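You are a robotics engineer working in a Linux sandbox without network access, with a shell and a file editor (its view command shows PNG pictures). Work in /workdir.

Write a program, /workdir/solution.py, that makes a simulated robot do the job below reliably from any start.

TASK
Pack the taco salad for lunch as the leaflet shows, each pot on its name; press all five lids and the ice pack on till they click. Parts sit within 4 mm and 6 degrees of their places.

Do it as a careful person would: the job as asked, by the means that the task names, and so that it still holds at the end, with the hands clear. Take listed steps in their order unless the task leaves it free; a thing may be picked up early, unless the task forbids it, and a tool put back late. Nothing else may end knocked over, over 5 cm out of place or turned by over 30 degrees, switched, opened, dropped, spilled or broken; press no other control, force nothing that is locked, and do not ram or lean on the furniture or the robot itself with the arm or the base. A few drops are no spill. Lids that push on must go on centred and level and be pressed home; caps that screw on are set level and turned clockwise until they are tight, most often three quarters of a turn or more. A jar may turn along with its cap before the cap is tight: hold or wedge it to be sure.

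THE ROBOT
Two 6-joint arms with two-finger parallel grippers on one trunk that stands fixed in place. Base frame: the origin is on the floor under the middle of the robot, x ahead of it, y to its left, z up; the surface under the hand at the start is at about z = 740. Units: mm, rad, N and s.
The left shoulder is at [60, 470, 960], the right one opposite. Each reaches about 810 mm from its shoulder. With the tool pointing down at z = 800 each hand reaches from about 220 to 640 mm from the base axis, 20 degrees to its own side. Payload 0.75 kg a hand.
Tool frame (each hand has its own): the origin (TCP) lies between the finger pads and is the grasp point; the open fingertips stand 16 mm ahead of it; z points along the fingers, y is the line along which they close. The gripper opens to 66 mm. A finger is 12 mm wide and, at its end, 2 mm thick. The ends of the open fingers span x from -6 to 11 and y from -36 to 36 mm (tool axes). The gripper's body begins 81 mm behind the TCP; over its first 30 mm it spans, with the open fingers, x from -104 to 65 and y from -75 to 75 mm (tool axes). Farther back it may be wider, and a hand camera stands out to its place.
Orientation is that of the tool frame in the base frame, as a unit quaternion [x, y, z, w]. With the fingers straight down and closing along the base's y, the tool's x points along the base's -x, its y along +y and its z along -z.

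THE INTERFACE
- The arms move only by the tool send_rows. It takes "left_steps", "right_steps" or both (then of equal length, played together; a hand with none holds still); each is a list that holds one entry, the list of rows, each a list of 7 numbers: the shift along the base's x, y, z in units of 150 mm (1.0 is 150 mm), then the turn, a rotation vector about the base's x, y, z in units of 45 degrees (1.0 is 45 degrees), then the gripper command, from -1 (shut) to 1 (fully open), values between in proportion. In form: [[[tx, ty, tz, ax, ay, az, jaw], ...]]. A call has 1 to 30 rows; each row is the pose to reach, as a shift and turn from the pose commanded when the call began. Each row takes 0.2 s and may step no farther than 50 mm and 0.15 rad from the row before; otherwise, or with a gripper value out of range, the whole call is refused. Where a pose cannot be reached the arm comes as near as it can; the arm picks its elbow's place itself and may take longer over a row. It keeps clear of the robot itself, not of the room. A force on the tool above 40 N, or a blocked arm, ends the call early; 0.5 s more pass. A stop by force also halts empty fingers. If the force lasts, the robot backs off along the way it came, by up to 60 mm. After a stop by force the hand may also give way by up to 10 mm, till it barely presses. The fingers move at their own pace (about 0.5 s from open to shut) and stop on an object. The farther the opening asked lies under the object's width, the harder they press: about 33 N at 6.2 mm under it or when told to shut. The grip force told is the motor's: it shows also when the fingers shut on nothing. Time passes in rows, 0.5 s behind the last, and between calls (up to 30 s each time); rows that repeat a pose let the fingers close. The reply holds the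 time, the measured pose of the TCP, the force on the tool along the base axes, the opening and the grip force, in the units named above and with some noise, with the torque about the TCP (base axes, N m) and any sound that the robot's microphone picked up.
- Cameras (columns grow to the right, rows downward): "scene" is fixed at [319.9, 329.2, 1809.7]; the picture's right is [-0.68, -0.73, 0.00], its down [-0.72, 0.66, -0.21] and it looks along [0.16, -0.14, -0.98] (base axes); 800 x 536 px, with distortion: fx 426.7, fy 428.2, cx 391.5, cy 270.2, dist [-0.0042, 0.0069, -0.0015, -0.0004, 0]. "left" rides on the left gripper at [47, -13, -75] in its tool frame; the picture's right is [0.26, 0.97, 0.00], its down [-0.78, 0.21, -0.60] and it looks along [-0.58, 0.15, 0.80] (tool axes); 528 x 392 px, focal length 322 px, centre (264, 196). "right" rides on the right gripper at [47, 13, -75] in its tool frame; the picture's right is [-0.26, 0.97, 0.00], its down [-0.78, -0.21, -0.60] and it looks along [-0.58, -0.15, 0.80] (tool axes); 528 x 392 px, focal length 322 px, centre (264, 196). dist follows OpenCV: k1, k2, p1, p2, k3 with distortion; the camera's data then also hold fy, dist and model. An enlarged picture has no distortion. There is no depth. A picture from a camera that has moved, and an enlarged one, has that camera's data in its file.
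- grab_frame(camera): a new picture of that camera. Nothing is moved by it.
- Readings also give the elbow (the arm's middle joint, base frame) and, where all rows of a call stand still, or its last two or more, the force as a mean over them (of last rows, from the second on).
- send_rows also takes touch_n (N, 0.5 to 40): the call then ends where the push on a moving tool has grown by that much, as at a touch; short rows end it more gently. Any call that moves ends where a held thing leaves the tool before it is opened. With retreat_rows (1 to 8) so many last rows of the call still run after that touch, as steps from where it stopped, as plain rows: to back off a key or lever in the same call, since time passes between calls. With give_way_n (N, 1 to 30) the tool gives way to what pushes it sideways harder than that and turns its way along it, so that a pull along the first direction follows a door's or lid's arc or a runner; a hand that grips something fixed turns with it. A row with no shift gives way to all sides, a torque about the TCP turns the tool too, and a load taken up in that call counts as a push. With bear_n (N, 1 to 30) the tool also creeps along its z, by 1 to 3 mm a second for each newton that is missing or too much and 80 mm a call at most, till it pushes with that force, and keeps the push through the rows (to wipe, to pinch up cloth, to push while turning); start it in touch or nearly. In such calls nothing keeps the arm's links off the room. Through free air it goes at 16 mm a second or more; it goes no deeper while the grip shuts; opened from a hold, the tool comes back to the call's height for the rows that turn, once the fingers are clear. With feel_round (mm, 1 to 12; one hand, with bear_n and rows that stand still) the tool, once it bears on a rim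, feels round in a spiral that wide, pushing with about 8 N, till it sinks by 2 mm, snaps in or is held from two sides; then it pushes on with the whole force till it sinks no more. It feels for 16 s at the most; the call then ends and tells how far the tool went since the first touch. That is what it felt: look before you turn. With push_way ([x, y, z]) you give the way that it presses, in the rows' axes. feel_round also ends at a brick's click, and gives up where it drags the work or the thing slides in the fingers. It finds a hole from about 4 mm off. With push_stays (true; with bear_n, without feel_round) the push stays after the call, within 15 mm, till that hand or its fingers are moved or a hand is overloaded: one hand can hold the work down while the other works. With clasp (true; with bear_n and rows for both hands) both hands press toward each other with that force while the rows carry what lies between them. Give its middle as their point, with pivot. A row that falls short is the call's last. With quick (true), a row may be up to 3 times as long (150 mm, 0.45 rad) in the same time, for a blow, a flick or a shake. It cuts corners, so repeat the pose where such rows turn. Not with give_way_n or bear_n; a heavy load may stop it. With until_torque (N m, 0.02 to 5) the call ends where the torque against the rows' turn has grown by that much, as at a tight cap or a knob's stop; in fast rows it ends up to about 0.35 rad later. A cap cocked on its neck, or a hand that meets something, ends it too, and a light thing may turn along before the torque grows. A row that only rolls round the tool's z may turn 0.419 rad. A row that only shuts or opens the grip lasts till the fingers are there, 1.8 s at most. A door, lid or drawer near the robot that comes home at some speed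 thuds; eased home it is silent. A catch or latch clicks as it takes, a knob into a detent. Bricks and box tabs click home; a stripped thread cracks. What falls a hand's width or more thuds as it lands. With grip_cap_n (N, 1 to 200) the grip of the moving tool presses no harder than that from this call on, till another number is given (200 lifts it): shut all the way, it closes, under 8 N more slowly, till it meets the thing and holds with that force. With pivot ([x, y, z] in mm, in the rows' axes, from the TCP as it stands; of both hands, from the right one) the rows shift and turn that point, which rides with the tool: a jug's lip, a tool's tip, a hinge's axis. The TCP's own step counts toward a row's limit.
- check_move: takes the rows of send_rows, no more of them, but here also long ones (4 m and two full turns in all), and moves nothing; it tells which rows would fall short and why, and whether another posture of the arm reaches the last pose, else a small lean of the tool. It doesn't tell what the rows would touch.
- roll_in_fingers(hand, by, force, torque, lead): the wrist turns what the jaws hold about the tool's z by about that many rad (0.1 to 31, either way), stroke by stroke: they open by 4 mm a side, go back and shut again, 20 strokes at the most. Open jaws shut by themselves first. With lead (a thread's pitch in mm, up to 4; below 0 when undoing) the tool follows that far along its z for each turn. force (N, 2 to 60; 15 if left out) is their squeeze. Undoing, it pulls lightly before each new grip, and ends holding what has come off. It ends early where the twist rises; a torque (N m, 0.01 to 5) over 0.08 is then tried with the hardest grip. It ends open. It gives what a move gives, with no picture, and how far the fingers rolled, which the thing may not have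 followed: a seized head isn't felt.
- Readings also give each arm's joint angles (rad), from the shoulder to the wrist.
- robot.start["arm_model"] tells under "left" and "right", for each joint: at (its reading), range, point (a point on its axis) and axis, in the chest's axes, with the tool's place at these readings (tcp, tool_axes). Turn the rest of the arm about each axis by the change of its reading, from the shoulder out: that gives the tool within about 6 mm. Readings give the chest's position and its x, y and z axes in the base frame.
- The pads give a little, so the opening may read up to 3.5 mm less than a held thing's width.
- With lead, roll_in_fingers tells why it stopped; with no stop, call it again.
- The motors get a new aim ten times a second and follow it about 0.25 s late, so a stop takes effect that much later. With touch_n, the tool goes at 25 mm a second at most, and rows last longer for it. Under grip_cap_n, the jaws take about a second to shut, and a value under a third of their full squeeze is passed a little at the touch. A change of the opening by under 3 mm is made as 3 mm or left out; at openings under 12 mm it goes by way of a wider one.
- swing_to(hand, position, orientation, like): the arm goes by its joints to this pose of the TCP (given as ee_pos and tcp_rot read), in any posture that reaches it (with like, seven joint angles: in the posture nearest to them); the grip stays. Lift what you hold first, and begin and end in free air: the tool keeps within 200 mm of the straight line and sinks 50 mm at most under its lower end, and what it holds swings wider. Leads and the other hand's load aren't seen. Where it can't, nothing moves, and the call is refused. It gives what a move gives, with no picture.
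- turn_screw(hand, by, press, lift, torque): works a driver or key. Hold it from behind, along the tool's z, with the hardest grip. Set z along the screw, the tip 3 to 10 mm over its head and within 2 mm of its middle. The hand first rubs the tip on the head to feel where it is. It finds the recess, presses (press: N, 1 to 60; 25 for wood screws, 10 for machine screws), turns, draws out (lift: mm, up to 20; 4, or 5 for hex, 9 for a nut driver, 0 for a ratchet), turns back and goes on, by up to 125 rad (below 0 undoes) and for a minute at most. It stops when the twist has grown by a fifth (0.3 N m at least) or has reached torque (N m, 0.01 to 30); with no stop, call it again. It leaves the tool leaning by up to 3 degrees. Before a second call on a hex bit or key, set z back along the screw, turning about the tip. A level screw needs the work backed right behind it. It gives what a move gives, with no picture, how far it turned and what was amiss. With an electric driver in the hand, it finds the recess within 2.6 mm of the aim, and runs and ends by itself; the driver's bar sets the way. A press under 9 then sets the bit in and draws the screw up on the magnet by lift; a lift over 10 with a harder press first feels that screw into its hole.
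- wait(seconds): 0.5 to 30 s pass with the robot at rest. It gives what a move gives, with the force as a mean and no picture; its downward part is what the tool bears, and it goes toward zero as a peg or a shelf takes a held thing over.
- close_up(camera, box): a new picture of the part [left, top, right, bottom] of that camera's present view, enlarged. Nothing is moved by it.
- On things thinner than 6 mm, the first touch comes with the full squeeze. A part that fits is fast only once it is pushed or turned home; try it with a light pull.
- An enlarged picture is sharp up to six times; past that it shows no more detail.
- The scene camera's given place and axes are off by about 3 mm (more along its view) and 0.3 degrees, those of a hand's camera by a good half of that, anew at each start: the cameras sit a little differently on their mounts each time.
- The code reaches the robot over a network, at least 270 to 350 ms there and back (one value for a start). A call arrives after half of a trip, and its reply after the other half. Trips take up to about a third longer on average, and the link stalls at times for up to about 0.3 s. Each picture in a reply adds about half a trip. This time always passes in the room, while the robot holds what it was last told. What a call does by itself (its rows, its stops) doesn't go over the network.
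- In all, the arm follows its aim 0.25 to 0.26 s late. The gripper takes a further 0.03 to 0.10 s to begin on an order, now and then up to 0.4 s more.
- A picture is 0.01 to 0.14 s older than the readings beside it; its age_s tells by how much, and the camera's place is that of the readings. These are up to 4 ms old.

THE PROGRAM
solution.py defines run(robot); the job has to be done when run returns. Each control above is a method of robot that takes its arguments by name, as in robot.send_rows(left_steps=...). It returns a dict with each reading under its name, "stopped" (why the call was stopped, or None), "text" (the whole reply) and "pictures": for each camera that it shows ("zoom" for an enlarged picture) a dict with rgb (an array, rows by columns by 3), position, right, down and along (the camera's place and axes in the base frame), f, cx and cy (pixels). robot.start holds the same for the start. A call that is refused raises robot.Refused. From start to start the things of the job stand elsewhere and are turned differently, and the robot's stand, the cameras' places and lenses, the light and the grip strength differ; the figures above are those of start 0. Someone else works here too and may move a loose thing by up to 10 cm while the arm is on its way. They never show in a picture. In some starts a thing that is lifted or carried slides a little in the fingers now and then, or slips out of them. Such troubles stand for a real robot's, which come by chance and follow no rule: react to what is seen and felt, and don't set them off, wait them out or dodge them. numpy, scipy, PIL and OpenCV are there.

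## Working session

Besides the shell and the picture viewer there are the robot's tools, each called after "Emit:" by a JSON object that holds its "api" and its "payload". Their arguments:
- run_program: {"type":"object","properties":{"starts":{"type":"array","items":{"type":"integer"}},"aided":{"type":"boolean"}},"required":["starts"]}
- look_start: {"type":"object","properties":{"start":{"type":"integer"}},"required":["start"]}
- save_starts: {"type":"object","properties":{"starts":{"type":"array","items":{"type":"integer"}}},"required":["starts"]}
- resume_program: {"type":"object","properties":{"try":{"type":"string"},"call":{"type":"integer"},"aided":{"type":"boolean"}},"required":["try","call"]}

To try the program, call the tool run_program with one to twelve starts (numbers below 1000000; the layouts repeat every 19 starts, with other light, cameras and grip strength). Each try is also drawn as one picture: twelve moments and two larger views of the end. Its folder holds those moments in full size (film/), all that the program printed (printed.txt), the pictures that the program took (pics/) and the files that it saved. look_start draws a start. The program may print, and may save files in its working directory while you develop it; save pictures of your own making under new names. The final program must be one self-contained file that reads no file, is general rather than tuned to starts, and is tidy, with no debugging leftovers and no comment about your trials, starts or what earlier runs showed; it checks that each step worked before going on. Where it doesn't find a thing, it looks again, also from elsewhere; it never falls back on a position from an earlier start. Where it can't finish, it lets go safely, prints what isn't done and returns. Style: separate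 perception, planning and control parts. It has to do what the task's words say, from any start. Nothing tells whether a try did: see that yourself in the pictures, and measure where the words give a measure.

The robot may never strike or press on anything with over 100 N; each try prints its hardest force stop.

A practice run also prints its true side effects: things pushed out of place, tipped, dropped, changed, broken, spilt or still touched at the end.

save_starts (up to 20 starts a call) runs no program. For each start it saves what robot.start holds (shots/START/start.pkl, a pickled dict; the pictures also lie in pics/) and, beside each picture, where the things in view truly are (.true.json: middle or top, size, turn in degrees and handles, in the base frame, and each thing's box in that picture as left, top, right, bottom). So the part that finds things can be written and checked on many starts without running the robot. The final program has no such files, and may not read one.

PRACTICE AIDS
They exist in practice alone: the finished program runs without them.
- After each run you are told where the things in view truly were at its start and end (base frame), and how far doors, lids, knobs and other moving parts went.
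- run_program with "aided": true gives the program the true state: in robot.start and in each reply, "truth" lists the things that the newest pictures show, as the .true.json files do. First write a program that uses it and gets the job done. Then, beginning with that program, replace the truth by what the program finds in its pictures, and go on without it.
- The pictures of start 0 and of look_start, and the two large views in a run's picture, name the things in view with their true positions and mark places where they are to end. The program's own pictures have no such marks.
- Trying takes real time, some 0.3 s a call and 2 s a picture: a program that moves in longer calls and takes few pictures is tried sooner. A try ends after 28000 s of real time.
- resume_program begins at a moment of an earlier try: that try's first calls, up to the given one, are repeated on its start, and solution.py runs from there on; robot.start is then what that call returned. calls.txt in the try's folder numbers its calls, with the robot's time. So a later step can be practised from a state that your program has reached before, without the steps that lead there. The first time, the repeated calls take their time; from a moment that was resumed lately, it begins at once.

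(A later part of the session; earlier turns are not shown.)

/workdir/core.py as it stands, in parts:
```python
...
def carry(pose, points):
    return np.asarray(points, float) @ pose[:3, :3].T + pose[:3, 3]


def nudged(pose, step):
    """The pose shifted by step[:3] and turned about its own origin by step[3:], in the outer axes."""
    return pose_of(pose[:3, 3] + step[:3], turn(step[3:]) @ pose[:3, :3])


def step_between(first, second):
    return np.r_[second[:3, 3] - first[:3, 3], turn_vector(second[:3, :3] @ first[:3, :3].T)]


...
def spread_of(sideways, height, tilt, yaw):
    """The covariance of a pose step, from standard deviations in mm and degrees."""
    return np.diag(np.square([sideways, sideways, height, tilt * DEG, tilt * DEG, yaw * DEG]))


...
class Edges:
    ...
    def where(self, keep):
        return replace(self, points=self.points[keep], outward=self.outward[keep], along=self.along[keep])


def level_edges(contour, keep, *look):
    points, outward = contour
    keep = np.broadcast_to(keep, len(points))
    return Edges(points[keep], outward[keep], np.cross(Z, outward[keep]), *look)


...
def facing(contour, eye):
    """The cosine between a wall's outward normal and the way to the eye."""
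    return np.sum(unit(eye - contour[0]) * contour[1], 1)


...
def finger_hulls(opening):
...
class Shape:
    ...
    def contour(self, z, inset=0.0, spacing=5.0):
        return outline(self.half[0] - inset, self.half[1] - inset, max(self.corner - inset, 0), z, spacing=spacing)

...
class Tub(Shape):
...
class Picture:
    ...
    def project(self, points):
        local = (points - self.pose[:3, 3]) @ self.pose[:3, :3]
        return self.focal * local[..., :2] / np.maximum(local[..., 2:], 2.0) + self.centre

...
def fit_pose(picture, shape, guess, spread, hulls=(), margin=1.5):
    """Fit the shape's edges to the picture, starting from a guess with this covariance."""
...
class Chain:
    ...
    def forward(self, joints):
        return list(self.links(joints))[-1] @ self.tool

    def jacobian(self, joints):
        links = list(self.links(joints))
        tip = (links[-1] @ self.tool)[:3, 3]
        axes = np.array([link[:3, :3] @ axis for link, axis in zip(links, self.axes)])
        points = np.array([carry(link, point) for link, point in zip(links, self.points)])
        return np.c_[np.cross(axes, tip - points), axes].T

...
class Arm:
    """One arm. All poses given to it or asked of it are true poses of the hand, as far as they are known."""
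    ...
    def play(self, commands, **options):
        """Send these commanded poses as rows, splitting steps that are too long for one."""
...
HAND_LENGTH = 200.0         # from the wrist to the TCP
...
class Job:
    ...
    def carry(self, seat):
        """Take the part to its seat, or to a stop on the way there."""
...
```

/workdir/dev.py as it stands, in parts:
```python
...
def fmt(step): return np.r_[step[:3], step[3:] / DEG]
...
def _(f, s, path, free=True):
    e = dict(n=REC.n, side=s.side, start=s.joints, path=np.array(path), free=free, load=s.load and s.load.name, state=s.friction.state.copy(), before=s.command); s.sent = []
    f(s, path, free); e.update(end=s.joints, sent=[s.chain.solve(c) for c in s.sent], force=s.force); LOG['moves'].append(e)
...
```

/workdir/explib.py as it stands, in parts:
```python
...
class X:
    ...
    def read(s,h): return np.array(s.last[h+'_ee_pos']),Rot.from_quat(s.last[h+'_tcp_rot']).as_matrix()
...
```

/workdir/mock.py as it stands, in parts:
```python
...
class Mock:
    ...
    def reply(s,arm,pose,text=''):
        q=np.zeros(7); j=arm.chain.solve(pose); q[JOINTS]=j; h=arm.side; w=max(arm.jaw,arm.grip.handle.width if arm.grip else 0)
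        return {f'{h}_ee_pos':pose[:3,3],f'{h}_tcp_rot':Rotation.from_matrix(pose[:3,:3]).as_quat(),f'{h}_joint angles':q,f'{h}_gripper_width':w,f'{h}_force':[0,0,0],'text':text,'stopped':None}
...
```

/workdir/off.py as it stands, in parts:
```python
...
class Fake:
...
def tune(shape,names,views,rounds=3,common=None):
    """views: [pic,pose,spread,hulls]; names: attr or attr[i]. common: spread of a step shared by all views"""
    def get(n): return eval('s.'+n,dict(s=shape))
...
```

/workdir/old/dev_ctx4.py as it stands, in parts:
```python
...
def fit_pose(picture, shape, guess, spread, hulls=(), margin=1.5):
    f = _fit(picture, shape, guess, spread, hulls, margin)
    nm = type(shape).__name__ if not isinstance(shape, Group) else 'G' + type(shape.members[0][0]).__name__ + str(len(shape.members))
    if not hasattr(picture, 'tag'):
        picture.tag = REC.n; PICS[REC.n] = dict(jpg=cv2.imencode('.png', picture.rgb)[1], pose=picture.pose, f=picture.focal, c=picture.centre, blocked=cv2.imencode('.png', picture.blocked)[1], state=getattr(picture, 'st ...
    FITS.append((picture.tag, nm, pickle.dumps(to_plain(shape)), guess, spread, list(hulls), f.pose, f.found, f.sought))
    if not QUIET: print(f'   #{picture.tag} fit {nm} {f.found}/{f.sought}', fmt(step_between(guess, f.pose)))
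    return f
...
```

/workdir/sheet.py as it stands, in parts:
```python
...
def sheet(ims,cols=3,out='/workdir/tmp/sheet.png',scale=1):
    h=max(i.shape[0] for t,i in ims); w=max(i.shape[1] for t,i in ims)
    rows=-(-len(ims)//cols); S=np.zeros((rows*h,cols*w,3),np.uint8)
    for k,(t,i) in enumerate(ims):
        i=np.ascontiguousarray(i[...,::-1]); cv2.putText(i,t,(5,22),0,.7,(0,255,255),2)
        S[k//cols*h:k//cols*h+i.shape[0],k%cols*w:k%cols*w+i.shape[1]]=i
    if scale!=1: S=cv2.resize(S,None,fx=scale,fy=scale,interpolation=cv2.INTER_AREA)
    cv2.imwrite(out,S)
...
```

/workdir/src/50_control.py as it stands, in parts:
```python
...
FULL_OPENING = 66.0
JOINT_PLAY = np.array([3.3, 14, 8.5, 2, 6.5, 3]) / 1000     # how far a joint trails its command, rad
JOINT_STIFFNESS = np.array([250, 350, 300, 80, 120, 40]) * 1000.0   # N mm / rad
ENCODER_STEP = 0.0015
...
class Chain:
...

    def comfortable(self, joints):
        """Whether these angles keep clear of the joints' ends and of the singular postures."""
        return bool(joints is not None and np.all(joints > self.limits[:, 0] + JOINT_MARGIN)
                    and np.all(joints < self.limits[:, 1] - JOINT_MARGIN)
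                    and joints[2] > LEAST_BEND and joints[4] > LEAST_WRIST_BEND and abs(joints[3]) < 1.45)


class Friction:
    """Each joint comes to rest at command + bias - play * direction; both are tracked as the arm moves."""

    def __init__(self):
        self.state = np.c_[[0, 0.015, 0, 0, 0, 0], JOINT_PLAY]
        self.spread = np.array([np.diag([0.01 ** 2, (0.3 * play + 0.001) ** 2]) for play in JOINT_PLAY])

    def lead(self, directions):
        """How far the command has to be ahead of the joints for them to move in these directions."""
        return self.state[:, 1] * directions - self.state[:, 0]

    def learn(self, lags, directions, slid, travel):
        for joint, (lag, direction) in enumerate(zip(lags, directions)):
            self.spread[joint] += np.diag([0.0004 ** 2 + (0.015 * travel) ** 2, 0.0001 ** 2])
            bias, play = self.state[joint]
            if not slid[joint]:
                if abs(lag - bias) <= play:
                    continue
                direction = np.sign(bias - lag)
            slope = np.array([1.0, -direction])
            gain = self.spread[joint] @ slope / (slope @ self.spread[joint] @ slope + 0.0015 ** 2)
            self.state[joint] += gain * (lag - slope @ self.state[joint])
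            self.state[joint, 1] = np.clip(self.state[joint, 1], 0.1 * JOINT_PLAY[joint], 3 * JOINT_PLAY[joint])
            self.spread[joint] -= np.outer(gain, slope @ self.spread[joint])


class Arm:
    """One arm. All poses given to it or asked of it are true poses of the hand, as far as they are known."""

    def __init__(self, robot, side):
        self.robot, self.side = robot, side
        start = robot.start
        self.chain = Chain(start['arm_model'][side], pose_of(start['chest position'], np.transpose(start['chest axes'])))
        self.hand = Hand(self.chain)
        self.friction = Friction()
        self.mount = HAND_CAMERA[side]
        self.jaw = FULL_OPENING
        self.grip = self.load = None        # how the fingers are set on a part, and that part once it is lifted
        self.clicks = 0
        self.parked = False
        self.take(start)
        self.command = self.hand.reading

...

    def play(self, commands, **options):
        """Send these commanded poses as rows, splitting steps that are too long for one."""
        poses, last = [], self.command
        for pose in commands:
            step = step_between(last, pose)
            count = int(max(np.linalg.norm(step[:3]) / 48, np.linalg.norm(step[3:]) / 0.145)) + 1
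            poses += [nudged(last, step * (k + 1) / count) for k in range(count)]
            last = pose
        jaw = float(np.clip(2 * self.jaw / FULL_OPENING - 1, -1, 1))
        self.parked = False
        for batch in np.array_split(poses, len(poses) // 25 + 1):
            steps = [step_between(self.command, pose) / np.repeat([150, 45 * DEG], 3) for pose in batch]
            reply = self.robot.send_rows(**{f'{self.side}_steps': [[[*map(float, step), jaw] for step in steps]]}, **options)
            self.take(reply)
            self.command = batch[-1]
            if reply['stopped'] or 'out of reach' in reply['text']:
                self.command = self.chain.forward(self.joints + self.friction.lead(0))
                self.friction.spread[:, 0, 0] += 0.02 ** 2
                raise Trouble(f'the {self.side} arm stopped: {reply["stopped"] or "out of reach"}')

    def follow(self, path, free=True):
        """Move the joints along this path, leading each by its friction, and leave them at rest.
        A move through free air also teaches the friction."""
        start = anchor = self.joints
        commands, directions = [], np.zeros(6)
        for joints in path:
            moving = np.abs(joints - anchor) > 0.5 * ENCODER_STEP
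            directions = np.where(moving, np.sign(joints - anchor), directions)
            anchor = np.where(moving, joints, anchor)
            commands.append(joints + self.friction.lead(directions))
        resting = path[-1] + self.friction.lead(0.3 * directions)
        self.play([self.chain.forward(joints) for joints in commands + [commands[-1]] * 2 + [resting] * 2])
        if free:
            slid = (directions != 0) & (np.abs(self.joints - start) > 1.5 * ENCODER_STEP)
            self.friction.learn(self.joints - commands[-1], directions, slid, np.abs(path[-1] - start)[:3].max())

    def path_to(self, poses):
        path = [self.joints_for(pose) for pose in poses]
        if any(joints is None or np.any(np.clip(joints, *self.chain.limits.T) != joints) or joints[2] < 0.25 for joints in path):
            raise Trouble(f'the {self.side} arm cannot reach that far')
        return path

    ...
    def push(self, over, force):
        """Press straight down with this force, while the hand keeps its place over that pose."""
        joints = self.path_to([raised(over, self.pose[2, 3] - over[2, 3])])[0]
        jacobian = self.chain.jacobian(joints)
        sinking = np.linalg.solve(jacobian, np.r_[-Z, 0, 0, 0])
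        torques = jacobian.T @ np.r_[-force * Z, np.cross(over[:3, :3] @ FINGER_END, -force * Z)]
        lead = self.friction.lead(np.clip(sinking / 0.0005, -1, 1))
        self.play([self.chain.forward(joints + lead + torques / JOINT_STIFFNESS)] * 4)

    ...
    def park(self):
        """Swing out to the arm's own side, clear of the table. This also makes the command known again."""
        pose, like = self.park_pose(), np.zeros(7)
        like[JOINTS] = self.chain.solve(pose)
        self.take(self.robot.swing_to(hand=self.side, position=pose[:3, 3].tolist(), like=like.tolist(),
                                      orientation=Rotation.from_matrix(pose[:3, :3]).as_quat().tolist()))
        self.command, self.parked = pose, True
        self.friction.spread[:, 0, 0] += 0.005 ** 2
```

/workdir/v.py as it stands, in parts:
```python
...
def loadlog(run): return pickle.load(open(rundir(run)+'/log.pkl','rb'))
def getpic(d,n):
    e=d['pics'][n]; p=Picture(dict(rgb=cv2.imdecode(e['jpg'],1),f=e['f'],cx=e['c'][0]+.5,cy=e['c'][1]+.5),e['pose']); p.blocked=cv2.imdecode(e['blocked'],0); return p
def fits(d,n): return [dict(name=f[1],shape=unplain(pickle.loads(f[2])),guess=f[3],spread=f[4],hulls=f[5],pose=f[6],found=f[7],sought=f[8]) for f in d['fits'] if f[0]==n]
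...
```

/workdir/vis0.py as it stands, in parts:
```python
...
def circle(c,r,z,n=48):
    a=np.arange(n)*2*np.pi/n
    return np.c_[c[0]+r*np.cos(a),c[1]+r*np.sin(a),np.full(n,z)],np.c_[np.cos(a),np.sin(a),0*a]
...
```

```bash
cd /workdir && head -72 runs/018_start16/printed.txt | cut -c1-170 | awk '{ if (NR==1) print; else {sub(/cmd \[[^]]*\]/,""); print}}'
```

```text
[0.296, 0.954, -0.013, 0.045] [380.2, 201.2, 878.3] [0.703, 0.286, 0.0, 1.824, -0.014, 0.941, 0.108]
wait        enc [  -3.6   14.2    3.6    1.7    5.5   -4.9] sol [  -2.9   15.0    2.1   -0.4    4.6   -4.0]
wait        enc [  -3.6   14.2    3.6    1.7    3.5   -4.9] sol [  -2.8   14.8    2.5   -0.4    4.4   -3.8]
wait        enc [  -3.6   14.2    3.6    1.7    3.5   -4.9] sol [  -2.8   14.4    3.1   -0.4    4.2   -3.8]
wait        enc [  -3.6   14.2    3.6    1.7    3.5   -4.9] sol [  -3.0   15.3    1.9    0.6    6.3   -4.7]
zero        enc [  -3.6   14.2    3.6    1.7    3.5   -4.9] sol [  -3.0   15.3    1.9    0.6    6.3   -4.7]
zero        enc [  -3.6   14.2    5.6    1.7    3.5   -4.9] sol [  -4.0   14.5    3.2    3.0    5.0   -6.9]
zero        enc [  -3.6   12.2    5.6    1.7    3.5   -4.9] sol [  -4.0   14.5    3.2    3.0    5.0   -6.9]
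zero        enc [  -3.6   12.2    5.6    1.7    3.5   -4.9] sol [  -4.4   14.5    4.0    3.0    4.2   -7.3]
zero        enc [  -3.6   12.2    5.6    1.7    3.5   -4.9] sol [  -4.6   14.3    4.3    3.0    4.1   -7.5]
zero        enc [  -3.6   12.2    5.6    1.7    3.5   -4.9] sol [  -4.4   14.1    4.6    3.0    4.0   -7.3]
j0 4        enc [  -1.6   12.2    5.6    1.7    3.5   -4.9] sol [  -2.2   13.5    5.1    2.9    4.1   -6.9]
j0 8        enc [   3.4   12.2    5.6    1.7    3.5    0.1] sol [   2.7   14.1    4.2    2.3    4.5   -1.8]
j0 12       enc [  10.4   12.2    5.6   -2.3    3.5    0.1] sol [  10.9   13.4    5.7   -3.8    3.5    3.5]
j0 16       enc [  17.4   12.2    5.6   -2.3    3.5    6.1] sol [  17.9   13.0    6.6   -5.5    1.3    8.9]
j0 20       enc [  17.4   12.2    5.6    1.7    3.5   -2.9] sol [  16.7   14.1    4.7    1.6    4.1   -2.5]
j0 24       enc [  21.4   14.2    3.6    1.7    5.5   -2.9] sol [  20.7   14.3    4.0    1.3    4.6   -2.2]
j0 28       enc [  24.4   14.2    3.6    1.7    5.5    0.1] sol [  25.4   14.8    3.2    0.8    5.0    2.7]
j0 24       enc [  24.4   14.2    3.6    1.7    5.5    0.1] sol [  25.4   15.0    2.5    0.8    5.5    2.7]
j0 20       enc [  19.4   14.2    3.6    1.7    5.5   -2.9] sol [  19.5   13.7    2.9    1.5    6.3   -3.5]
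j0 16       enc [  17.4   12.2    3.6    1.7    5.5   -6.9] sol [  17.0   14.0    3.7    1.8    5.2   -6.2]
j0 12       enc [  16.4   12.2    3.6   -3.3   -0.5    0.1] sol [  15.5   14.6    3.1   -3.6    0.6   -0.3]
j0 8        enc [   7.4   12.2    5.6   -0.3   -0.5   -0.9] sol [   8.2   13.7    4.5   -1.0   -0.9   -0.8]
j0 4        enc [   5.4   12.2    5.6   -0.3   -0.5   -4.9] sol [   5.1   12.7    6.5   -0.6   -1.8   -4.1]
j0 0        enc [   0.4   12.2    5.6    3.7   -0.5   -4.9] sol [   0.1   12.6    6.5    2.9   -0.8   -4.6]
j0 -4       enc [  -1.6   12.2    6.6   -0.3   -0.5   -0.9] sol [  -2.0   12.3    7.9   -0.4   -2.9   -1.1]
j0 -8       enc [  -4.6   12.2    6.6   -0.3   -0.5   -0.9] sol [  -4.5   13.2    5.8   -1.5    0.9   -0.5]
j0 -12      enc [ -10.6   12.2    6.6    3.7   -0.5   -0.9] sol [ -11.8   12.7    7.1    3.4   -1.5   -2.3]
j0 -16      enc [ -10.6   12.2    6.6   -0.3    1.5   -0.9] sol [ -10.9   12.9    6.4   -1.2    0.6    1.2]
j0 -20      enc [ -15.6   12.2    6.6   -2.3    3.5   -0.9] sol [ -15.9   12.3    6.8   -3.0    1.5   -0.9]
j0 0        enc [  -4.6   12.2    5.6    1.7    3.5    0.1] sol [  -5.1   12.7    6.1    1.7    2.1   -1.0]
j1 4        enc [  -4.6   12.2    8.6    1.7   -1.5    0.1] sol [  -4.6   12.4    8.7    0.7   -2.0    0.2]
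j1 8        enc [  -3.6   14.2    8.6   -0.3   -0.5    0.1] sol [  -3.2   14.1    8.9    2.6   -0.2   -1.4]
j1 12       enc [  -1.6   21.2    8.6   -0.3   -3.5    2.1] sol [  -1.3   23.0    7.6   -0.1   -2.5    0.2]
j1 16       enc [  -1.6   26.2    8.6   -2.3   -3.5    2.1] sol [  -1.4   25.3   11.6   -1.5   -6.2    0.8]
j1 20       enc [  -1.6   35.2    8.6   -2.3   -0.5    2.1] sol [  -1.1   36.8    8.5   -2.4   -1.2    1.7]
j1 24       enc [  -1.6   40.2    8.6   -2.3   -1.5    2.1] sol [  -1.7   39.9    9.5   -1.4   -3.4    0.6]
j1 28       enc [  -1.6   46.2    8.6   -3.3   -1.5    2.1] sol [  -0.7   46.1    8.8   -4.1   -3.6    3.1]
j1 24       enc [   0.4   46.2    8.6   -3.3    1.5    4.1] sol [  -0.8   47.1    6.9   -3.4    3.5    2.6]
j1 20       enc [   0.4   46.2    6.6   -2.3    1.5    4.1] sol [   0.2   46.5    7.6   -4.4    1.6    4.2]
j1 16       enc [   0.4   46.2    6.6   -2.3    1.5    4.1] sol [   0.4   46.3    7.1   -4.4    2.3    4.3]
j1 12       enc [   0.4   44.2    6.6   -2.3    1.5    4.1] sol [   0.3   44.6    7.6   -3.2    0.9    5.5]
j1 8        enc [   0.4   37.2    6.6   -2.3   -1.5    4.1] sol [   0.2   38.2    7.5   -2.5   -1.5    3.1]
j1 4        enc [   0.4   35.2    6.6   -2.3   -1.5    4.1] sol [  -0.7   34.4    9.0   -2.2   -3.7    1.9]
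j1 0        enc [   0.4   25.2    6.6   -2.3    3.5    4.1] sol [   1.4   23.5    8.0   -5.2    2.7    5.6]
j1 -4       enc [   0.4   18.2    6.6   -2.3    5.5    4.1] sol [  -0.2   19.4    7.2   -1.5    4.2    1.9]
j1 -8       enc [   0.4   11.2    6.6   -2.3   -0.5    4.1] sol [   0.1   11.3    8.6   -3.0   -1.8    4.4]
j1 -12      enc [   0.4    7.2    8.6   -2.3   -0.5    4.1] sol [   1.0    7.7    8.9   -4.1   -0.3    5.9]
j1 -16      enc [   0.4    4.2    8.6   -3.3    1.5    4.1] sol [  -0.0    3.5    8.5   -2.6    1.6    4.0]
j1 -20      enc [   0.4   -2.8    6.6   -3.3    1.5    4.1] sol [   0.8   -1.8    7.9   -3.4    1.2    5.1]
j1 0        enc [   0.4    7.2    6.6   -3.3    1.5    4.1] sol [  -0.2    7.5    8.0   -3.9    0.7    4.5]
j2 4        enc [   0.4    9.2    6.6    1.7   -0.5    0.1] sol [   0.3    9.0    8.0    1.5   -0.5    2.0]
j2 8        enc [   0.4    9.2    6.6    1.7   -0.5    0.1] sol [   0.6    9.6    7.8   -0.6   -0.1    1.6]
j2 12       enc [   0.4    9.2   13.6   -0.3   -1.5    2.1] sol [   0.5    9.8   14.5   -1.0   -2.6    1.8]
j2 16       enc [   2.4    9.2   22.6   -2.3   -3.5    4.1] sol [   1.3   10.5   22.6   -1.7   -2.3    3.6]
j2 20       enc [   2.4    9.2   24.6   -2.3   -1.5    4.1] sol [   0.6   10.6   22.7   -0.6   -0.8    1.7]
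j2 24       enc [   2.4    9.2   33.6   -2.3   -1.5    4.1] sol [   1.3    9.6   34.4   -2.4   -4.4    4.1]
j2 28       enc [   2.4    9.2   34.6   -2.3   -3.5    4.1] sol [   1.4    8.8   37.0   -2.4   -6.0    4.2]
j2 24       enc [   2.4    9.2   36.6   -2.3   -3.5    4.1] sol [   1.4    8.8   37.0   -2.4   -6.0    4.2]
j2 20       enc [   2.4    9.2   34.6   -2.3   -3.5    4.1] sol [   1.3    8.8   35.7   -2.4   -4.8    4.0]
j2 16       enc [   2.4    9.2   27.6   -2.3   -1.5    2.1] sol [   1.3   10.1   27.9   -1.0   -1.0    3.2]
j2 12       enc [   0.4    9.2   20.6   -2.3   -0.5    0.1] sol [  -0.4    9.1   22.8   -1.5   -1.2    1.2]
j2 8        enc [   0.4    9.2   15.6   -0.3    5.5    0.1] sol [   0.1   11.1   13.9   -1.5    5.7    1.6]
j2 4        enc [   0.4    9.2   13.6   -0.3    1.5    0.1] sol [   0.4   11.0   12.8   -1.2    2.5    1.7]
j2 0        enc [   0.4    9.2   12.6   -0.3    1.5    0.1] sol [  -0.0   10.6   12.3    0.1    0.6    0.6]
j2 -4       enc [   0.4    9.2    6.6    1.7    3.5   -0.9] sol [   0.1   10.9    5.9    1.4    4.2   -0.1]
j2 -8       enc [  -1.6   11.2   -0.4    1.7    5.5   -2.9] sol [  -1.9   10.1    0.3    3.3    3.5   -3.1]
j2 -12      enc [  -1.6   11.2   -1.4   -3.3    5.5   -0.9] sol [  -0.9   10.9   -2.1   -4.5    5.7    0.3]
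j2 -16      enc [  -1.6   11.2   -5.4   -2.3    5.5   -0.9] sol [  -1.9   10.4   -5.0   -0.8    5.6   -2.8]
j2 -20      enc [  -1.6   11.2   -5.4   -2.3    3.5   -0.9] sol [  -1.0   10.2   -5.4   -2.0    4.3    0.6]
j2 0        enc [  -1.6   11.2    1.6   -2.3    1.5   -0.9] sol [  -1.1   10.9    1.0   -2.3    1.7   -1.2]
j4 4        enc [  -1.6   11.2    3.6   -2.3    1.5    0.1] sol [  -0.6   11.3    2.9   -3.6    2.0    0.1]
```

```bash
cd /workdir && cat > tmp/fr3.py <<'EOF'
from v import *
from scipy.optimize import least_squares
D=[]
for run in sys.argv[1:]:
    d=loadlog(run); rb=Fake(d['start']); arms={s:Arm(rb,s) for s in('left','right')}
    for side in('left','right'):
        ch=arms[side].chain; rows=[]
        for m in d['moves']:
            if m['side']!=side or not m['free'] or any(s is None for s in m['sent']): continue
            q=m['end']; J=ch.jacobian(q); g=-(J[2]-HAND_LENGTH*.5*np.cross(J[3:].T,ch.forward(q)[:3,2])[:,2])/100
            S=np.array(m['sent']); S=np.vstack([np.tile(S[0],(30,1)),S])[-30:]
            rows.append((m['start'],S,q,J,g,np.abs(m['path'][-1]-m['start']).max(),m['path'][-1],{'holder':1,'tub lid':2,'ice pack':3,None:0}.get(m['load'],4)))
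        D.append((run+side[0],[np.array(c) for c in zip(*rows)]))
def pred(x,C):
    q,S,_,J,g=C[:5]; bias=np.zeros_like(q); play=np.tile(x[:6],(len(q),1))
    bias[:,1]=x[6]+x[7]*(g[:,1]-4); bias[:,2]=x[8]+x[9]*(g[:,2]-2); bias[:,4]=x[10]; play[:,1]+=x[11]*(g[:,1]-4); play[:,2]+=x[12]*(g[:,2]-2)
    for k in range(30): q=np.clip(q,S[:,k]+(bias-play)/1000,S[:,k]+(bias+play)/1000)
    return q
def res(x,C): return np.einsum('nij,nj->ni',C[3],C[2]-pred(x,C))*[1,1,1,300,300,300]
for name,C in D:
    r=least_squares(lambda x:res(x,C).ravel(),[2,12,5,2,3,2,17,4,7,0,1,2,0.],loss='soft_l1',diff_step=.02,x_scale=1); e=res(r.x,C); now=np.einsum('nij,nj->ni',C[3],C[2]-C[6])*[1,1,1,300,300,300]; small=C[5]<.05
    print(name,r.x.round(1),'g',C[4].mean(0)[[1,2,4]].round(1)); print('     model',e.std(0).round(2),'small',e[small].std(0).round(2),'| now',now.std(0).round(2),'small',now[small].std(0).round(2), 'z by load',[round(e[C[7]==k,2].mean(),1) for k in range(5) if (C[7]==k).any()])
EOF
./r tmp/fr3.py 017_16 017_4 017_32
```

```text
017_16l [ 1.8 11.2  6.5  1.8  3.7  2.4 16.9  4.5  4.9  1.1  1.3  2.2 -0.7] g [ 4.3  2.6  0.1]
     model [ 0.89  0.86  1.1   0.74  0.84  0.81] small [ 0.75  0.77  0.97  0.82  0.71  0.78] | now [ 1.15  1.2   2.05  1.38  1.9   0.97] small [ 0.88  0.9   1.3   0.81  0.81  0.92] z by load [np.float64(0.4), np.float64(-0.2), np.float64(-0.5)]
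017_16r [ 2.6 11.3  5.8  1.7  2.   1.9 15.8  4.9  6.4  1.6  0.3  3.  -1.9] g [ 4.6  2.6  0.1]
     model [ 0.92  0.77  1.38  0.69  0.8   0.8 ] small [ 0.92  0.64  1.29  0.69  0.86  0.77] | now [ 1.45  1.04  2.5   1.34  1.65  0.96] small [ 1.16  0.78  1.73  0.84  0.93  0.93] z by load [np.float64(0.0), np.float64(0.0)]
017_4l [  1.4  12.3   7.2   1.7   1.9   2.5  14.8   5.9   8.    0.2   1.    2.9   0. ] g [ 4.5  2.6  0. ]
     model [ 0.99  0.87  1.05  0.85  0.69  0.74] small [ 0.85  0.86  1.23  0.96  0.75  0.61] | now [ 1.29  0.97  2.37  1.35  1.67  0.91] small [ 0.86  0.88  1.77  0.88  1.12  0.56] z by load [np.float64(0.2), np.float64(-0.2), np.float64(-0.1)]
017_4r [ 2.1 12.4  5.3  1.6  1.8  2.  17.6  4.9  4.3  0.8  1.2  2.9 -1.4] g [ 4.7  2.7  0.1]
     model [ 0.81  0.9   1.66  0.9   0.73  0.84] small [ 0.54  0.79  1.06  0.8   0.62  0.75] | now [ 1.41  1.15  3.23  1.66  1.76  1.04] small [ 0.66  0.92  2.42  1.18  0.79  0.83] z by load [np.float64(0.3), np.float64(-0.1)]
017_32l [ 2.7 11.9  5.9  1.6  1.2  2.8 15.9  5.2  8.   0.6 -0.4  2.9  0.2] g [ 4.2  2.8  0. ]
     model [ 0.8   0.78  1.15  0.73  0.71  0.77] small [ 0.74  0.83  1.33  0.8   0.81  0.79] | now [ 1.29  0.95  3.07  1.22  2.36  1.06] small [ 1.    0.81  2.01  0.92  0.98  0.9 ] z by load [np.float64(0.1), np.float64(-0.9), np.float64(-0.5)]
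017_32r [ 2.7 11.2  5.8  2.2  1.3  2.  14.8  5.2  6.2  2.9  0.7  3.  -0.3] g [ 4.9  2.9  0. ]
     model [ 1.05  0.95  1.95  0.91  1.21  0.82] small [ 0.99  0.99  1.87  0.97  0.96  0.89] | now [ 1.53  1.18  3.29  1.44  2.3   0.96] small [ 1.13  1.01  2.2   1.1   0.92  0.87] z by load [np.float64(0.2), np.float64(-0.2), np.float64(0.2)]
```

```bash
cd /workdir && cat >> tmp/fr3.py <<'EOF'
print()
r=least_squares(lambda x:np.concatenate([res(x,C).ravel() for _,C in D]),[2,12,5,2,3,2,17,4,7,0,1,2,0.],loss='soft_l1',diff_step=.02,x_scale=1); print(r.x.round(2))
for gain in (0,.05,.1,.2,.35):
    E=[];Es=[]
    for name,C in D:
        e=res(r.x,C); off=np.zeros(6)
        for k in range(len(e)):
            (Es if C[5][k]<.05 else E).append(e[k]-off); off+=gain*(e[k]-off)
    print(gain,np.sqrt(np.mean(np.square(E),0)).round(2),np.sqrt(np.mean(np.square(Es),0)).round(2))
EOF
./r tmp/fr3.py 017_16 017_4 017_32 | tail -6
```

```text
[ 2.31 11.62  5.97  1.87  1.88  2.2  15.8   5.04  6.31  1.67  0.61  2.86 -0.54]
0 [ 1.    0.93  1.62  0.83  0.96  0.83] [ 1.06  0.92  1.56  0.96  0.92  0.84]
0.05 [ 0.97  0.92  1.62  0.84  0.94  0.83] [ 0.86  0.91  1.58  0.96  0.83  0.81]
0.1 [ 0.97  0.93  1.63  0.85  0.94  0.84] [ 0.86  0.92  1.6   0.97  0.82  0.82]
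0.2 [ 0.98  0.95  1.67  0.88  0.95  0.86] [ 0.86  0.93  1.62  0.99  0.82  0.83]
0.35 [ 1.01  0.98  1.74  0.92  0.98  0.89] [ 0.87  0.96  1.65  1.03  0.84  0.86]
```

```bash
cd /workdir && cat > tmp/fr4.py <<'EOF'
exec(open('tmp/fr3.py').read().split('def pred')[0])
def feats(C):
    J=C[3]; z=-J[:,2]/100   # horizontal lever of the tip about each joint
    return z[:,1],z[:,2],z[:,4]
def pred(x,C):
    q,S=C[:2]; a,b,c=feats(C); bias=np.zeros_like(q); play=np.tile(x[:6],(len(q),1)); load=np.isin(C[7],[1,2,3])
    m1=a+x[13]*b+x[14]*c+x[15]*load; m2=b+x[16]*c
    bias[:,1]=x[6]+x[7]*m1; bias[:,2]=x[8]+x[9]*m2; bias[:,4]=x[10]+x[17]*c; play[:,1]+=x[11]*m1; play[:,2]+=x[12]*m2
    for k in range(30): q=np.clip(q,S[:,k]+(bias-play)/1000,S[:,k]+(bias+play)/1000)
    return q
def res(x,C): return np.einsum('nij,nj->ni',C[3],C[2]-pred(x,C))*[1,1,1,300,300,300]
x0=np.array([2,1,5,2,3,2,1,4,4,1,1,2.5,0.1,.01,.01,.01,.01,.01])
for free in (range(18),[0,1,2,3,4,5,6,7,8,9,11,14],[0,1,2,3,4,5,7,9,11],[0,1,2,3,4,5,7,9,11,14]):
    free=list(free)
    def full(y): x=np.zeros(18); x[free]=y; return x
    r=least_squares(lambda y:np.concatenate([res(full(y),C).ravel() for _,C in D]),x0[free],loss='soft_l1',x_scale=1); x=full(r.x)
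    print(x.round(2),np.vstack([res(x,C) for _,C in D]).std(0).round(2),[round(float(res(x,C)[:,2].std()),1) for _,C in D])
EOF
./r tmp/fr4.py 017_16 017_4 017_32
```

```text
[ 2.31  2.82  6.17  1.86  1.31  2.19  0.95  4.91  0.23  2.72  0.37  2.88 -0.28 -0.37 -0.37  0.42 -0.33  0.94] [ 1.    0.93  1.56  0.87  0.91  0.83] [1.1, 1.4, 1.2, 1.9, 1.1, 1.9]
[ 2.3   0.07  5.56  1.87  1.82  2.19 -4.24  4.98  2.82  1.88  0.    2.89  0.    0.   -0.62  0.    0.    0.  ] [ 1.01  0.93  1.6   0.88  0.94  0.84] [1.2, 1.5, 1.2, 1.9, 1.2, 1.9]
[ 2.29 -0.44  5.42  1.86  1.33  2.18  0.    4.13  0.    2.71  0.    2.92  0.    0.    0.    0.    0.    0.  ] [ 1.01  0.92  1.66  0.89  0.98  0.84] [1.2, 1.5, 1.4, 1.9, 1.2, 2.0]
[ 2.29 -1.01  5.45  1.86  1.37  2.19  0.    4.18  0.    2.75  0.    3.09  0.    0.   -0.66  0.    0.    0.  ] [ 1.    0.92  1.6   0.89  0.96  0.84] [1.2, 1.4, 1.3, 1.8, 1.2, 1.9]
```

```bash
cd /workdir && python3 - <<'EOF'
import re
p='src/50_control.py'; s=open(p).read()
a=s.index('class Friction:'); b=s.index('class Arm:')
s=s[:a]+s[b:]
s=s.replace('''JOINT_PLAY = np.array([3.3, 14, 8.5, 2, 6.5, 3]) / 1000     # how far a joint trails its command, rad
''','''JOINT_PLAY = np.array([2.3, 0, 5.5, 1.9, 1.6, 2.2]) / 1000          # how far a joint trails its command, rad
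PLAY_BY_LEVER = np.array([0, 2.85, 0, 0, 0, 0]) / 1e5               # and more for each mm of the hand's lever on it
SAG_BY_LEVER = np.array([0, 4.15, 2.7, 0, 0, 0]) / 1e5
''')
s=s.replace('''    def comfortable(self, joints):''','''    def lead(self, joints, directions):
        """How far the command has to be ahead of the joints for them to get there, moving in these directions."""
        levers = -self.jacobian(joints)[2]
        return (JOINT_PLAY + PLAY_BY_LEVER * np.abs(levers)) * directions - SAG_BY_LEVER * levers

    def comfortable(self, joints):''')
s=s.replace('''        self.friction = Friction()
''','''        self.trim, self.trim_gain = np.zeros(6), 0.7        # the pose step added to all commands, and how fast it is learnt
''')
s=s.replace('''    def play(self, commands, **options):''','''    def command_for(self, joints, directions):
        return nudged(self.chain.forward(joints + self.chain.lead(joints, directions)), self.trim)

    def play(self, commands, **options):''')
s=s.replace('''                self.command = self.chain.forward(self.joints + self.friction.lead(0))
                self.friction.spread[:, 0, 0] += 0.02 ** 2
''','''                self.command = self.hand.reading if 'the measured one' in reply['text'] else self.command_for(self.joints, 0)
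                self.trim_gain = 0.7
''')
a=s.index('        start = anchor = self.joints\n'); b=s.index('    def path_to(')
s=s[:a]+'''        anchor, commands, directions = self.joints, [], np.zeros(6)
        for joints in path:
            moving = np.abs(joints - anchor) > 0.5 * ENCODER_STEP
            directions = np.where(moving, np.sign(joints - anchor), directions)
            anchor = np.where(moving, joints, anchor)
            commands.append(self.command_for(joints, directions))
        self.play(commands + [commands[-1]] * 2 + [self.command_for(path[-1], 0.3 * directions)] * 2)
        if free:
            self.trim += self.trim_gain * step_between(self.hand.reading, self.chain.forward(path[-1]))
            self.trim_gain = max(0.6 * self.trim_gain, 0.1)

'''+s[b:]
s=s.replace('A move through free air also teaches the friction.','A move through free air also corrects the trim.')
s=s.replace('''        lead = self.friction.lead(np.clip(sinking / 0.0005, -1, 1))
        self.play([self.chain.forward(joints + lead + torques / JOINT_STIFFNESS)] * 4)''','''        self.play([self.command_for(joints + torques / JOINT_STIFFNESS, np.clip(sinking / 0.0005, -1, 1))] * 4)''')
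s=s.replace('''        self.friction.spread[:, 0, 0] += 0.005 ** 2
''','''        self.trim, self.trim_gain = np.zeros(6), 0.3
''')
open(p,'w').write(s)
p='dev.py'; s=open(p).read()
s=s.replace("state=s.friction.state.copy()","trim=s.trim.copy()")
open(p,'w').write(s)
EOF
grep -n friction src/*.py mock.py | head; ./r v.py 017_16 62 64 59 raw=0 cols=3; cp tmp/sheet.png tmp/s1.png; ./r v.py 017_4 49 51 131 cols=3; python3 -c "
import cv2,numpy as np
cv2.imwrite('tmp/sheet.png',np.vstack([cv2.imread('tmp/s1.png'),cv2.imread('tmp/sheet.png')]))"
```

```text
src/50_control.py:4:# Control: kinematics, and motion that allows for the joints' friction
src/50_control.py:187:        """Move the joints along this path, leading each by its friction, and leave them at rest.
```

View /workdir/tmp/sheet.png

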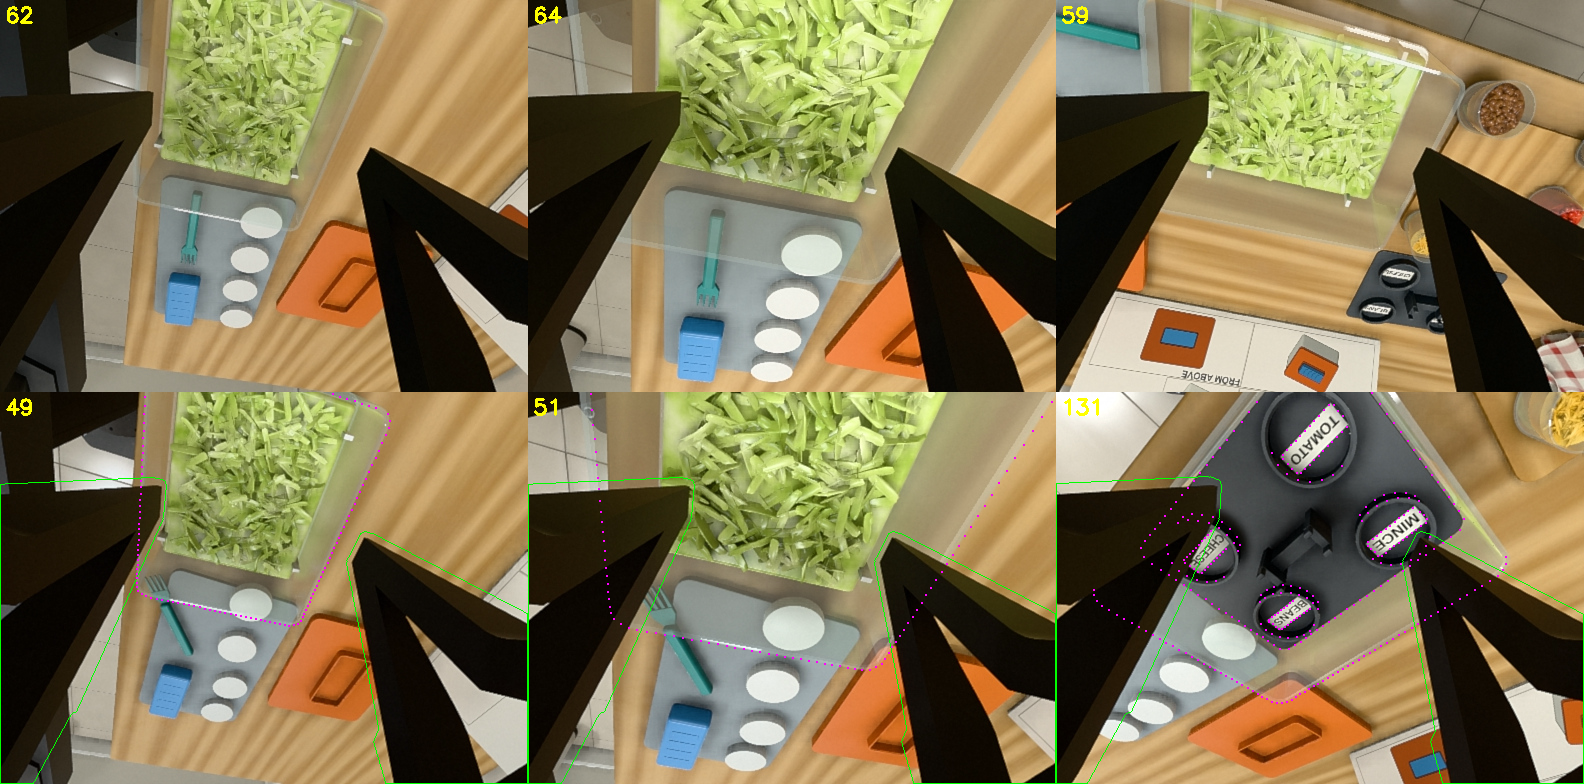

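```bash
cd /workdir && cat > tmp/z.py <<'EOF'
from v import *
ims=[]
for run,n,box in (('017_16',64,(270,170,400,300)),('017_16',64,(390,0,520,130)),('017_4',51,(270,170,400,300)),('017_32',587,(370,80,500,210)),('017_32',587,(0,20,130,150)),('017_4',131,(380,100,510,230))):
    d=loadlog(run); p=getpic(d,n); f=[f for f in fits(d,n) if f['name']=='tub'][-1]; k=4
    im=cv2.resize(p.rgb,None,fx=k,fy=k,interpolation=cv2.INTER_CUBIC); l,t,r,b=np.array(box)*k
    c=im[t:b,l:r].astype(np.float32); m=np.median(c,(0,1)); im[t:b,l:r]=np.clip((c-m)*2+140,0,255)
    for inset,col in ((0,(255,0,255)),(2,(0,0,255))):
        for u in p.project(carry(f['pose'],Tub().contour(Tub.height,inset,6)[0])): cv2.circle(im,tuple(((u+.5)*k).astype(int)),2,col,-1)
    ims.append((f'{run} {n}',im[t:b,l:r]))
sheet(ims,3)
EOF
./r tmp/z.py
```

```text
(no output)
```

View /workdir/tmp/sheet.png

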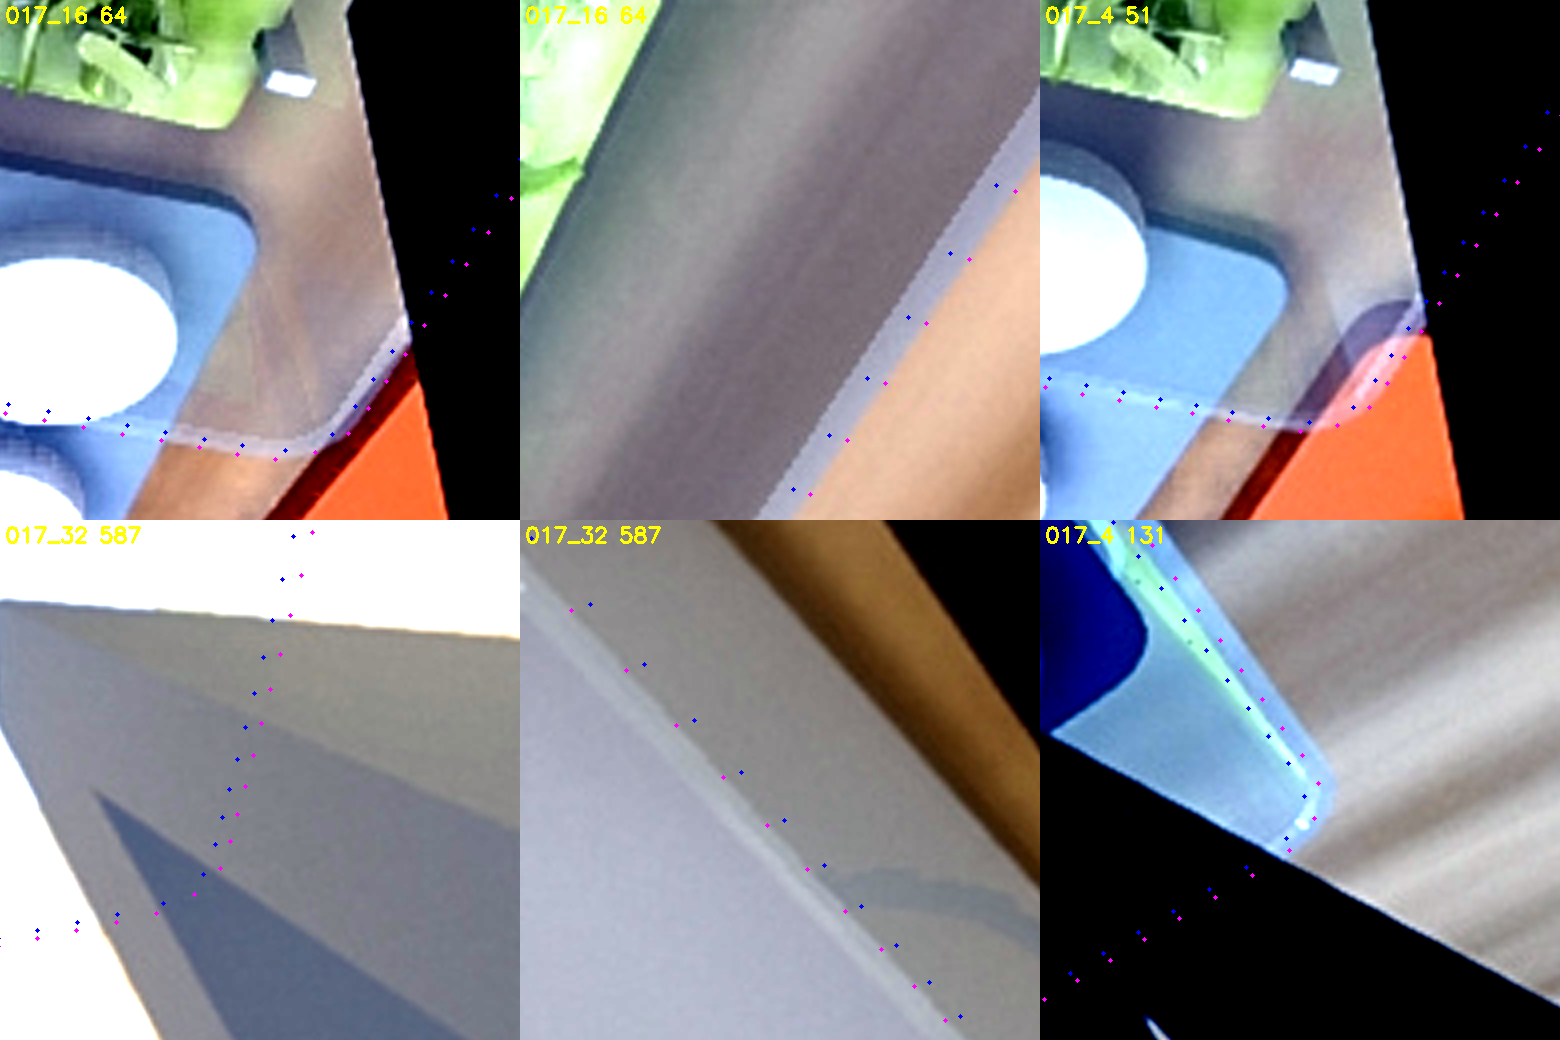

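```bash
cd /workdir && cat > tmp/tub.py <<'EOF'
from v import *
class Tub2(Tub):
    wall=3.0; c1=5; c2=3
    def edges(self,eye):
        foot=self.contour(0)
        return [level_edges(self.contour(self.height),True,'blue',-1,self.c1), level_edges(self.contour(self.height,self.wall),True,'blue',1,self.c2), level_edges(foot,facing(foot,eye)>.1,'blue',-1,12)]
views=[]
for run in ('017_16','017_4','017_32'):
    d=loadlog(run); seen=set()
    for f in d['fits']:
        if f[1]=='tub' and f[0] not in seen and f[8]>=35 and f[7]/f[8]>.6 and b'Holder' not in f[2] and not f[5]:
            seen.add(f[0]); p=getpic(d,f[0]); p.pose=f[9]; views.append((run,f[0],p,f[3],spread_of(3,3,.3,.6),f[6]))
S=Tub2()
tune(S,['half[0]','half[1]','wall','height','corner'],[(p,T,spread_of(3,1,.3,.6),[]) for _,_,p,T,_,_ in views if p.rgb.shape[1]<600],3)
for run,n,p,T,Sp,old in views:
    f=fit_pose(p,S,T,Sp); print(run,n,f'{f.found}/{f.sought}',fmt(step_between(T,f.pose)).round(1),'old',fmt(step_between(T,old)).round(1))
EOF
./r tmp/tub.py
```

```text
{'half[0]': 100.21, 'half[1]': 80.21, 'wall': 3.13, 'height': 88.8, 'corner': 11.9} 14 mean px 0.674
{'half[0]': 100.44, 'half[1]': 80.38, 'wall': 3.24, 'height': 88.33, 'corner': 12.13} 14 mean px 0.643
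{'half[0]': 100.57, 'half[1]': 80.46, 'wall': 3.33, 'height': 88.18, 'corner': 12.27} 14 mean px 0.633
sd [ 0.28  0.24  0.04  0.53  0.28]
017_16 14 250/313 [ 2.7  1.7 -1.4 -0.  -0.2  1.2] old [ 2.   1.7  0.4  0.  -0.2  1.2]
017_16 44 164/189 [-1.7 -1.4 -2.1  0.1  0.1 -0. ] old [-2.5  0.5 -6.5  0.1  0.7 -0. ]
017_16 59 199/226 [ 4.4 -1.  -1.8  0.  -0.1  0.8] old [ 3.9 -0.7 -2.   0.3 -0.1  1. ]
017_16 62 169/183 [-0.   0.1 -0.6  0.2 -0.   0.1] old [-0.1  0.6 -0.9  0.3  0.   0.1]
017_16 64 95/99 [-0.2 -0.1 -1.2 -0.1 -0.   0. ] old [-1.9 -3.1 -4.2 -0.1  0.1  0. ]
017_4 11 270/316 [ 1.2 -1.2 -2.9  0.1 -0.1  2.1] old [ 0.4 -0.6 -0.9  0.1 -0.1  2.1]
017_4 33 165/187 [-0.5  0.9  1.1 -0.1  0.1  0.1] old [-0.5  1.2  0.5 -0.   0.   0.2]
017_4 36 75/91 [ 0.1 -1.2  0.4 -0.  -0.  -0. ] old [-0.2 -0.1  0.1  0.  -0.1 -0.3]
017_4 47 165/192 [ 4.4 -0.2  1.9 -0.1 -0.   0.7] old [ 4.5  0.2  1.3 -0.1 -0.1  0.6]
017_4 49 168/181 [-0.   0.6  1.4 -0.1  0.1 -0.1] old [ 0.1  0.6  0.8 -0.   0.  -0. ]
017_4 51 92/100 [-0.1 -0.3  0.7 -0.  -0.1 -0.1] old [ 1.9 -2.5 -2.6 -0.2 -0.  -0.1]
017_32 32 184/273 [ 4.7  3.6 -1.5  0.1 -0.2 -2.6] old [ 6.7  2.6 -6.2  0.3 -0.1 -2.4]
017_32 65 154/199 [-2.   1.1 -0.1 -0.1 -0.  -0.1] old [-1.8  1.8 -0.6 -0.1 -0.  -0.1]
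017_32 68 55/76 [ 0.3 -0.3 -0.4 -0.  -0.   0.1] old [-0.1  0.8 -1.1  0.  -0.   0.1]
017_32 81 165/195 [ 0.8  3.2 -0.8  0.   0.   0.9] old [ 0.9  3.9 -1.2  0.  -0.   1.2]
017_32 84 170/182 [-0.3 -0.4  0.4 -0.1 -0.  -0.2] old [ 0.1 -0.1  0.1  0.2  0.  -0.2]
017_32 86 99/103 [ 0.4  0.3  0.3 -0.  -0.1  0.1] old [ 0.2  0.4  0.1 -0.1 -0.   0.1]
```

```bash
cd /workdir && cat > tmp/z.py <<'EOF'
from v import *
ims=[]
for run,n in (('017_16',687),('017_4',72),('017_32',600),('017_16',64)):
    d=loadlog(run); p=getpic(d,n); st=d['pics'][n]['state']; p.pose=st['mount']; k=1.5
    im=cv2.resize(p.rgb,None,fx=k,fy=k,interpolation=cv2.INTER_CUBIC); im=(255*(im/255.)**.55).astype(np.uint8)
    for h,col in zip(finger_hulls(st['opening']),[(0,255,0),(255,0,0)]*2):
        u=((p.project(h)+.5)*k).astype(np.int32); cv2.polylines(im,[cv2.convexHull(u)],True,col,1)
    ims.append((f'{run} {n} {st["opening"]}',im))
sheet(ims,2)
EOF
./r tmp/z.py
```

```text
(no output)
```

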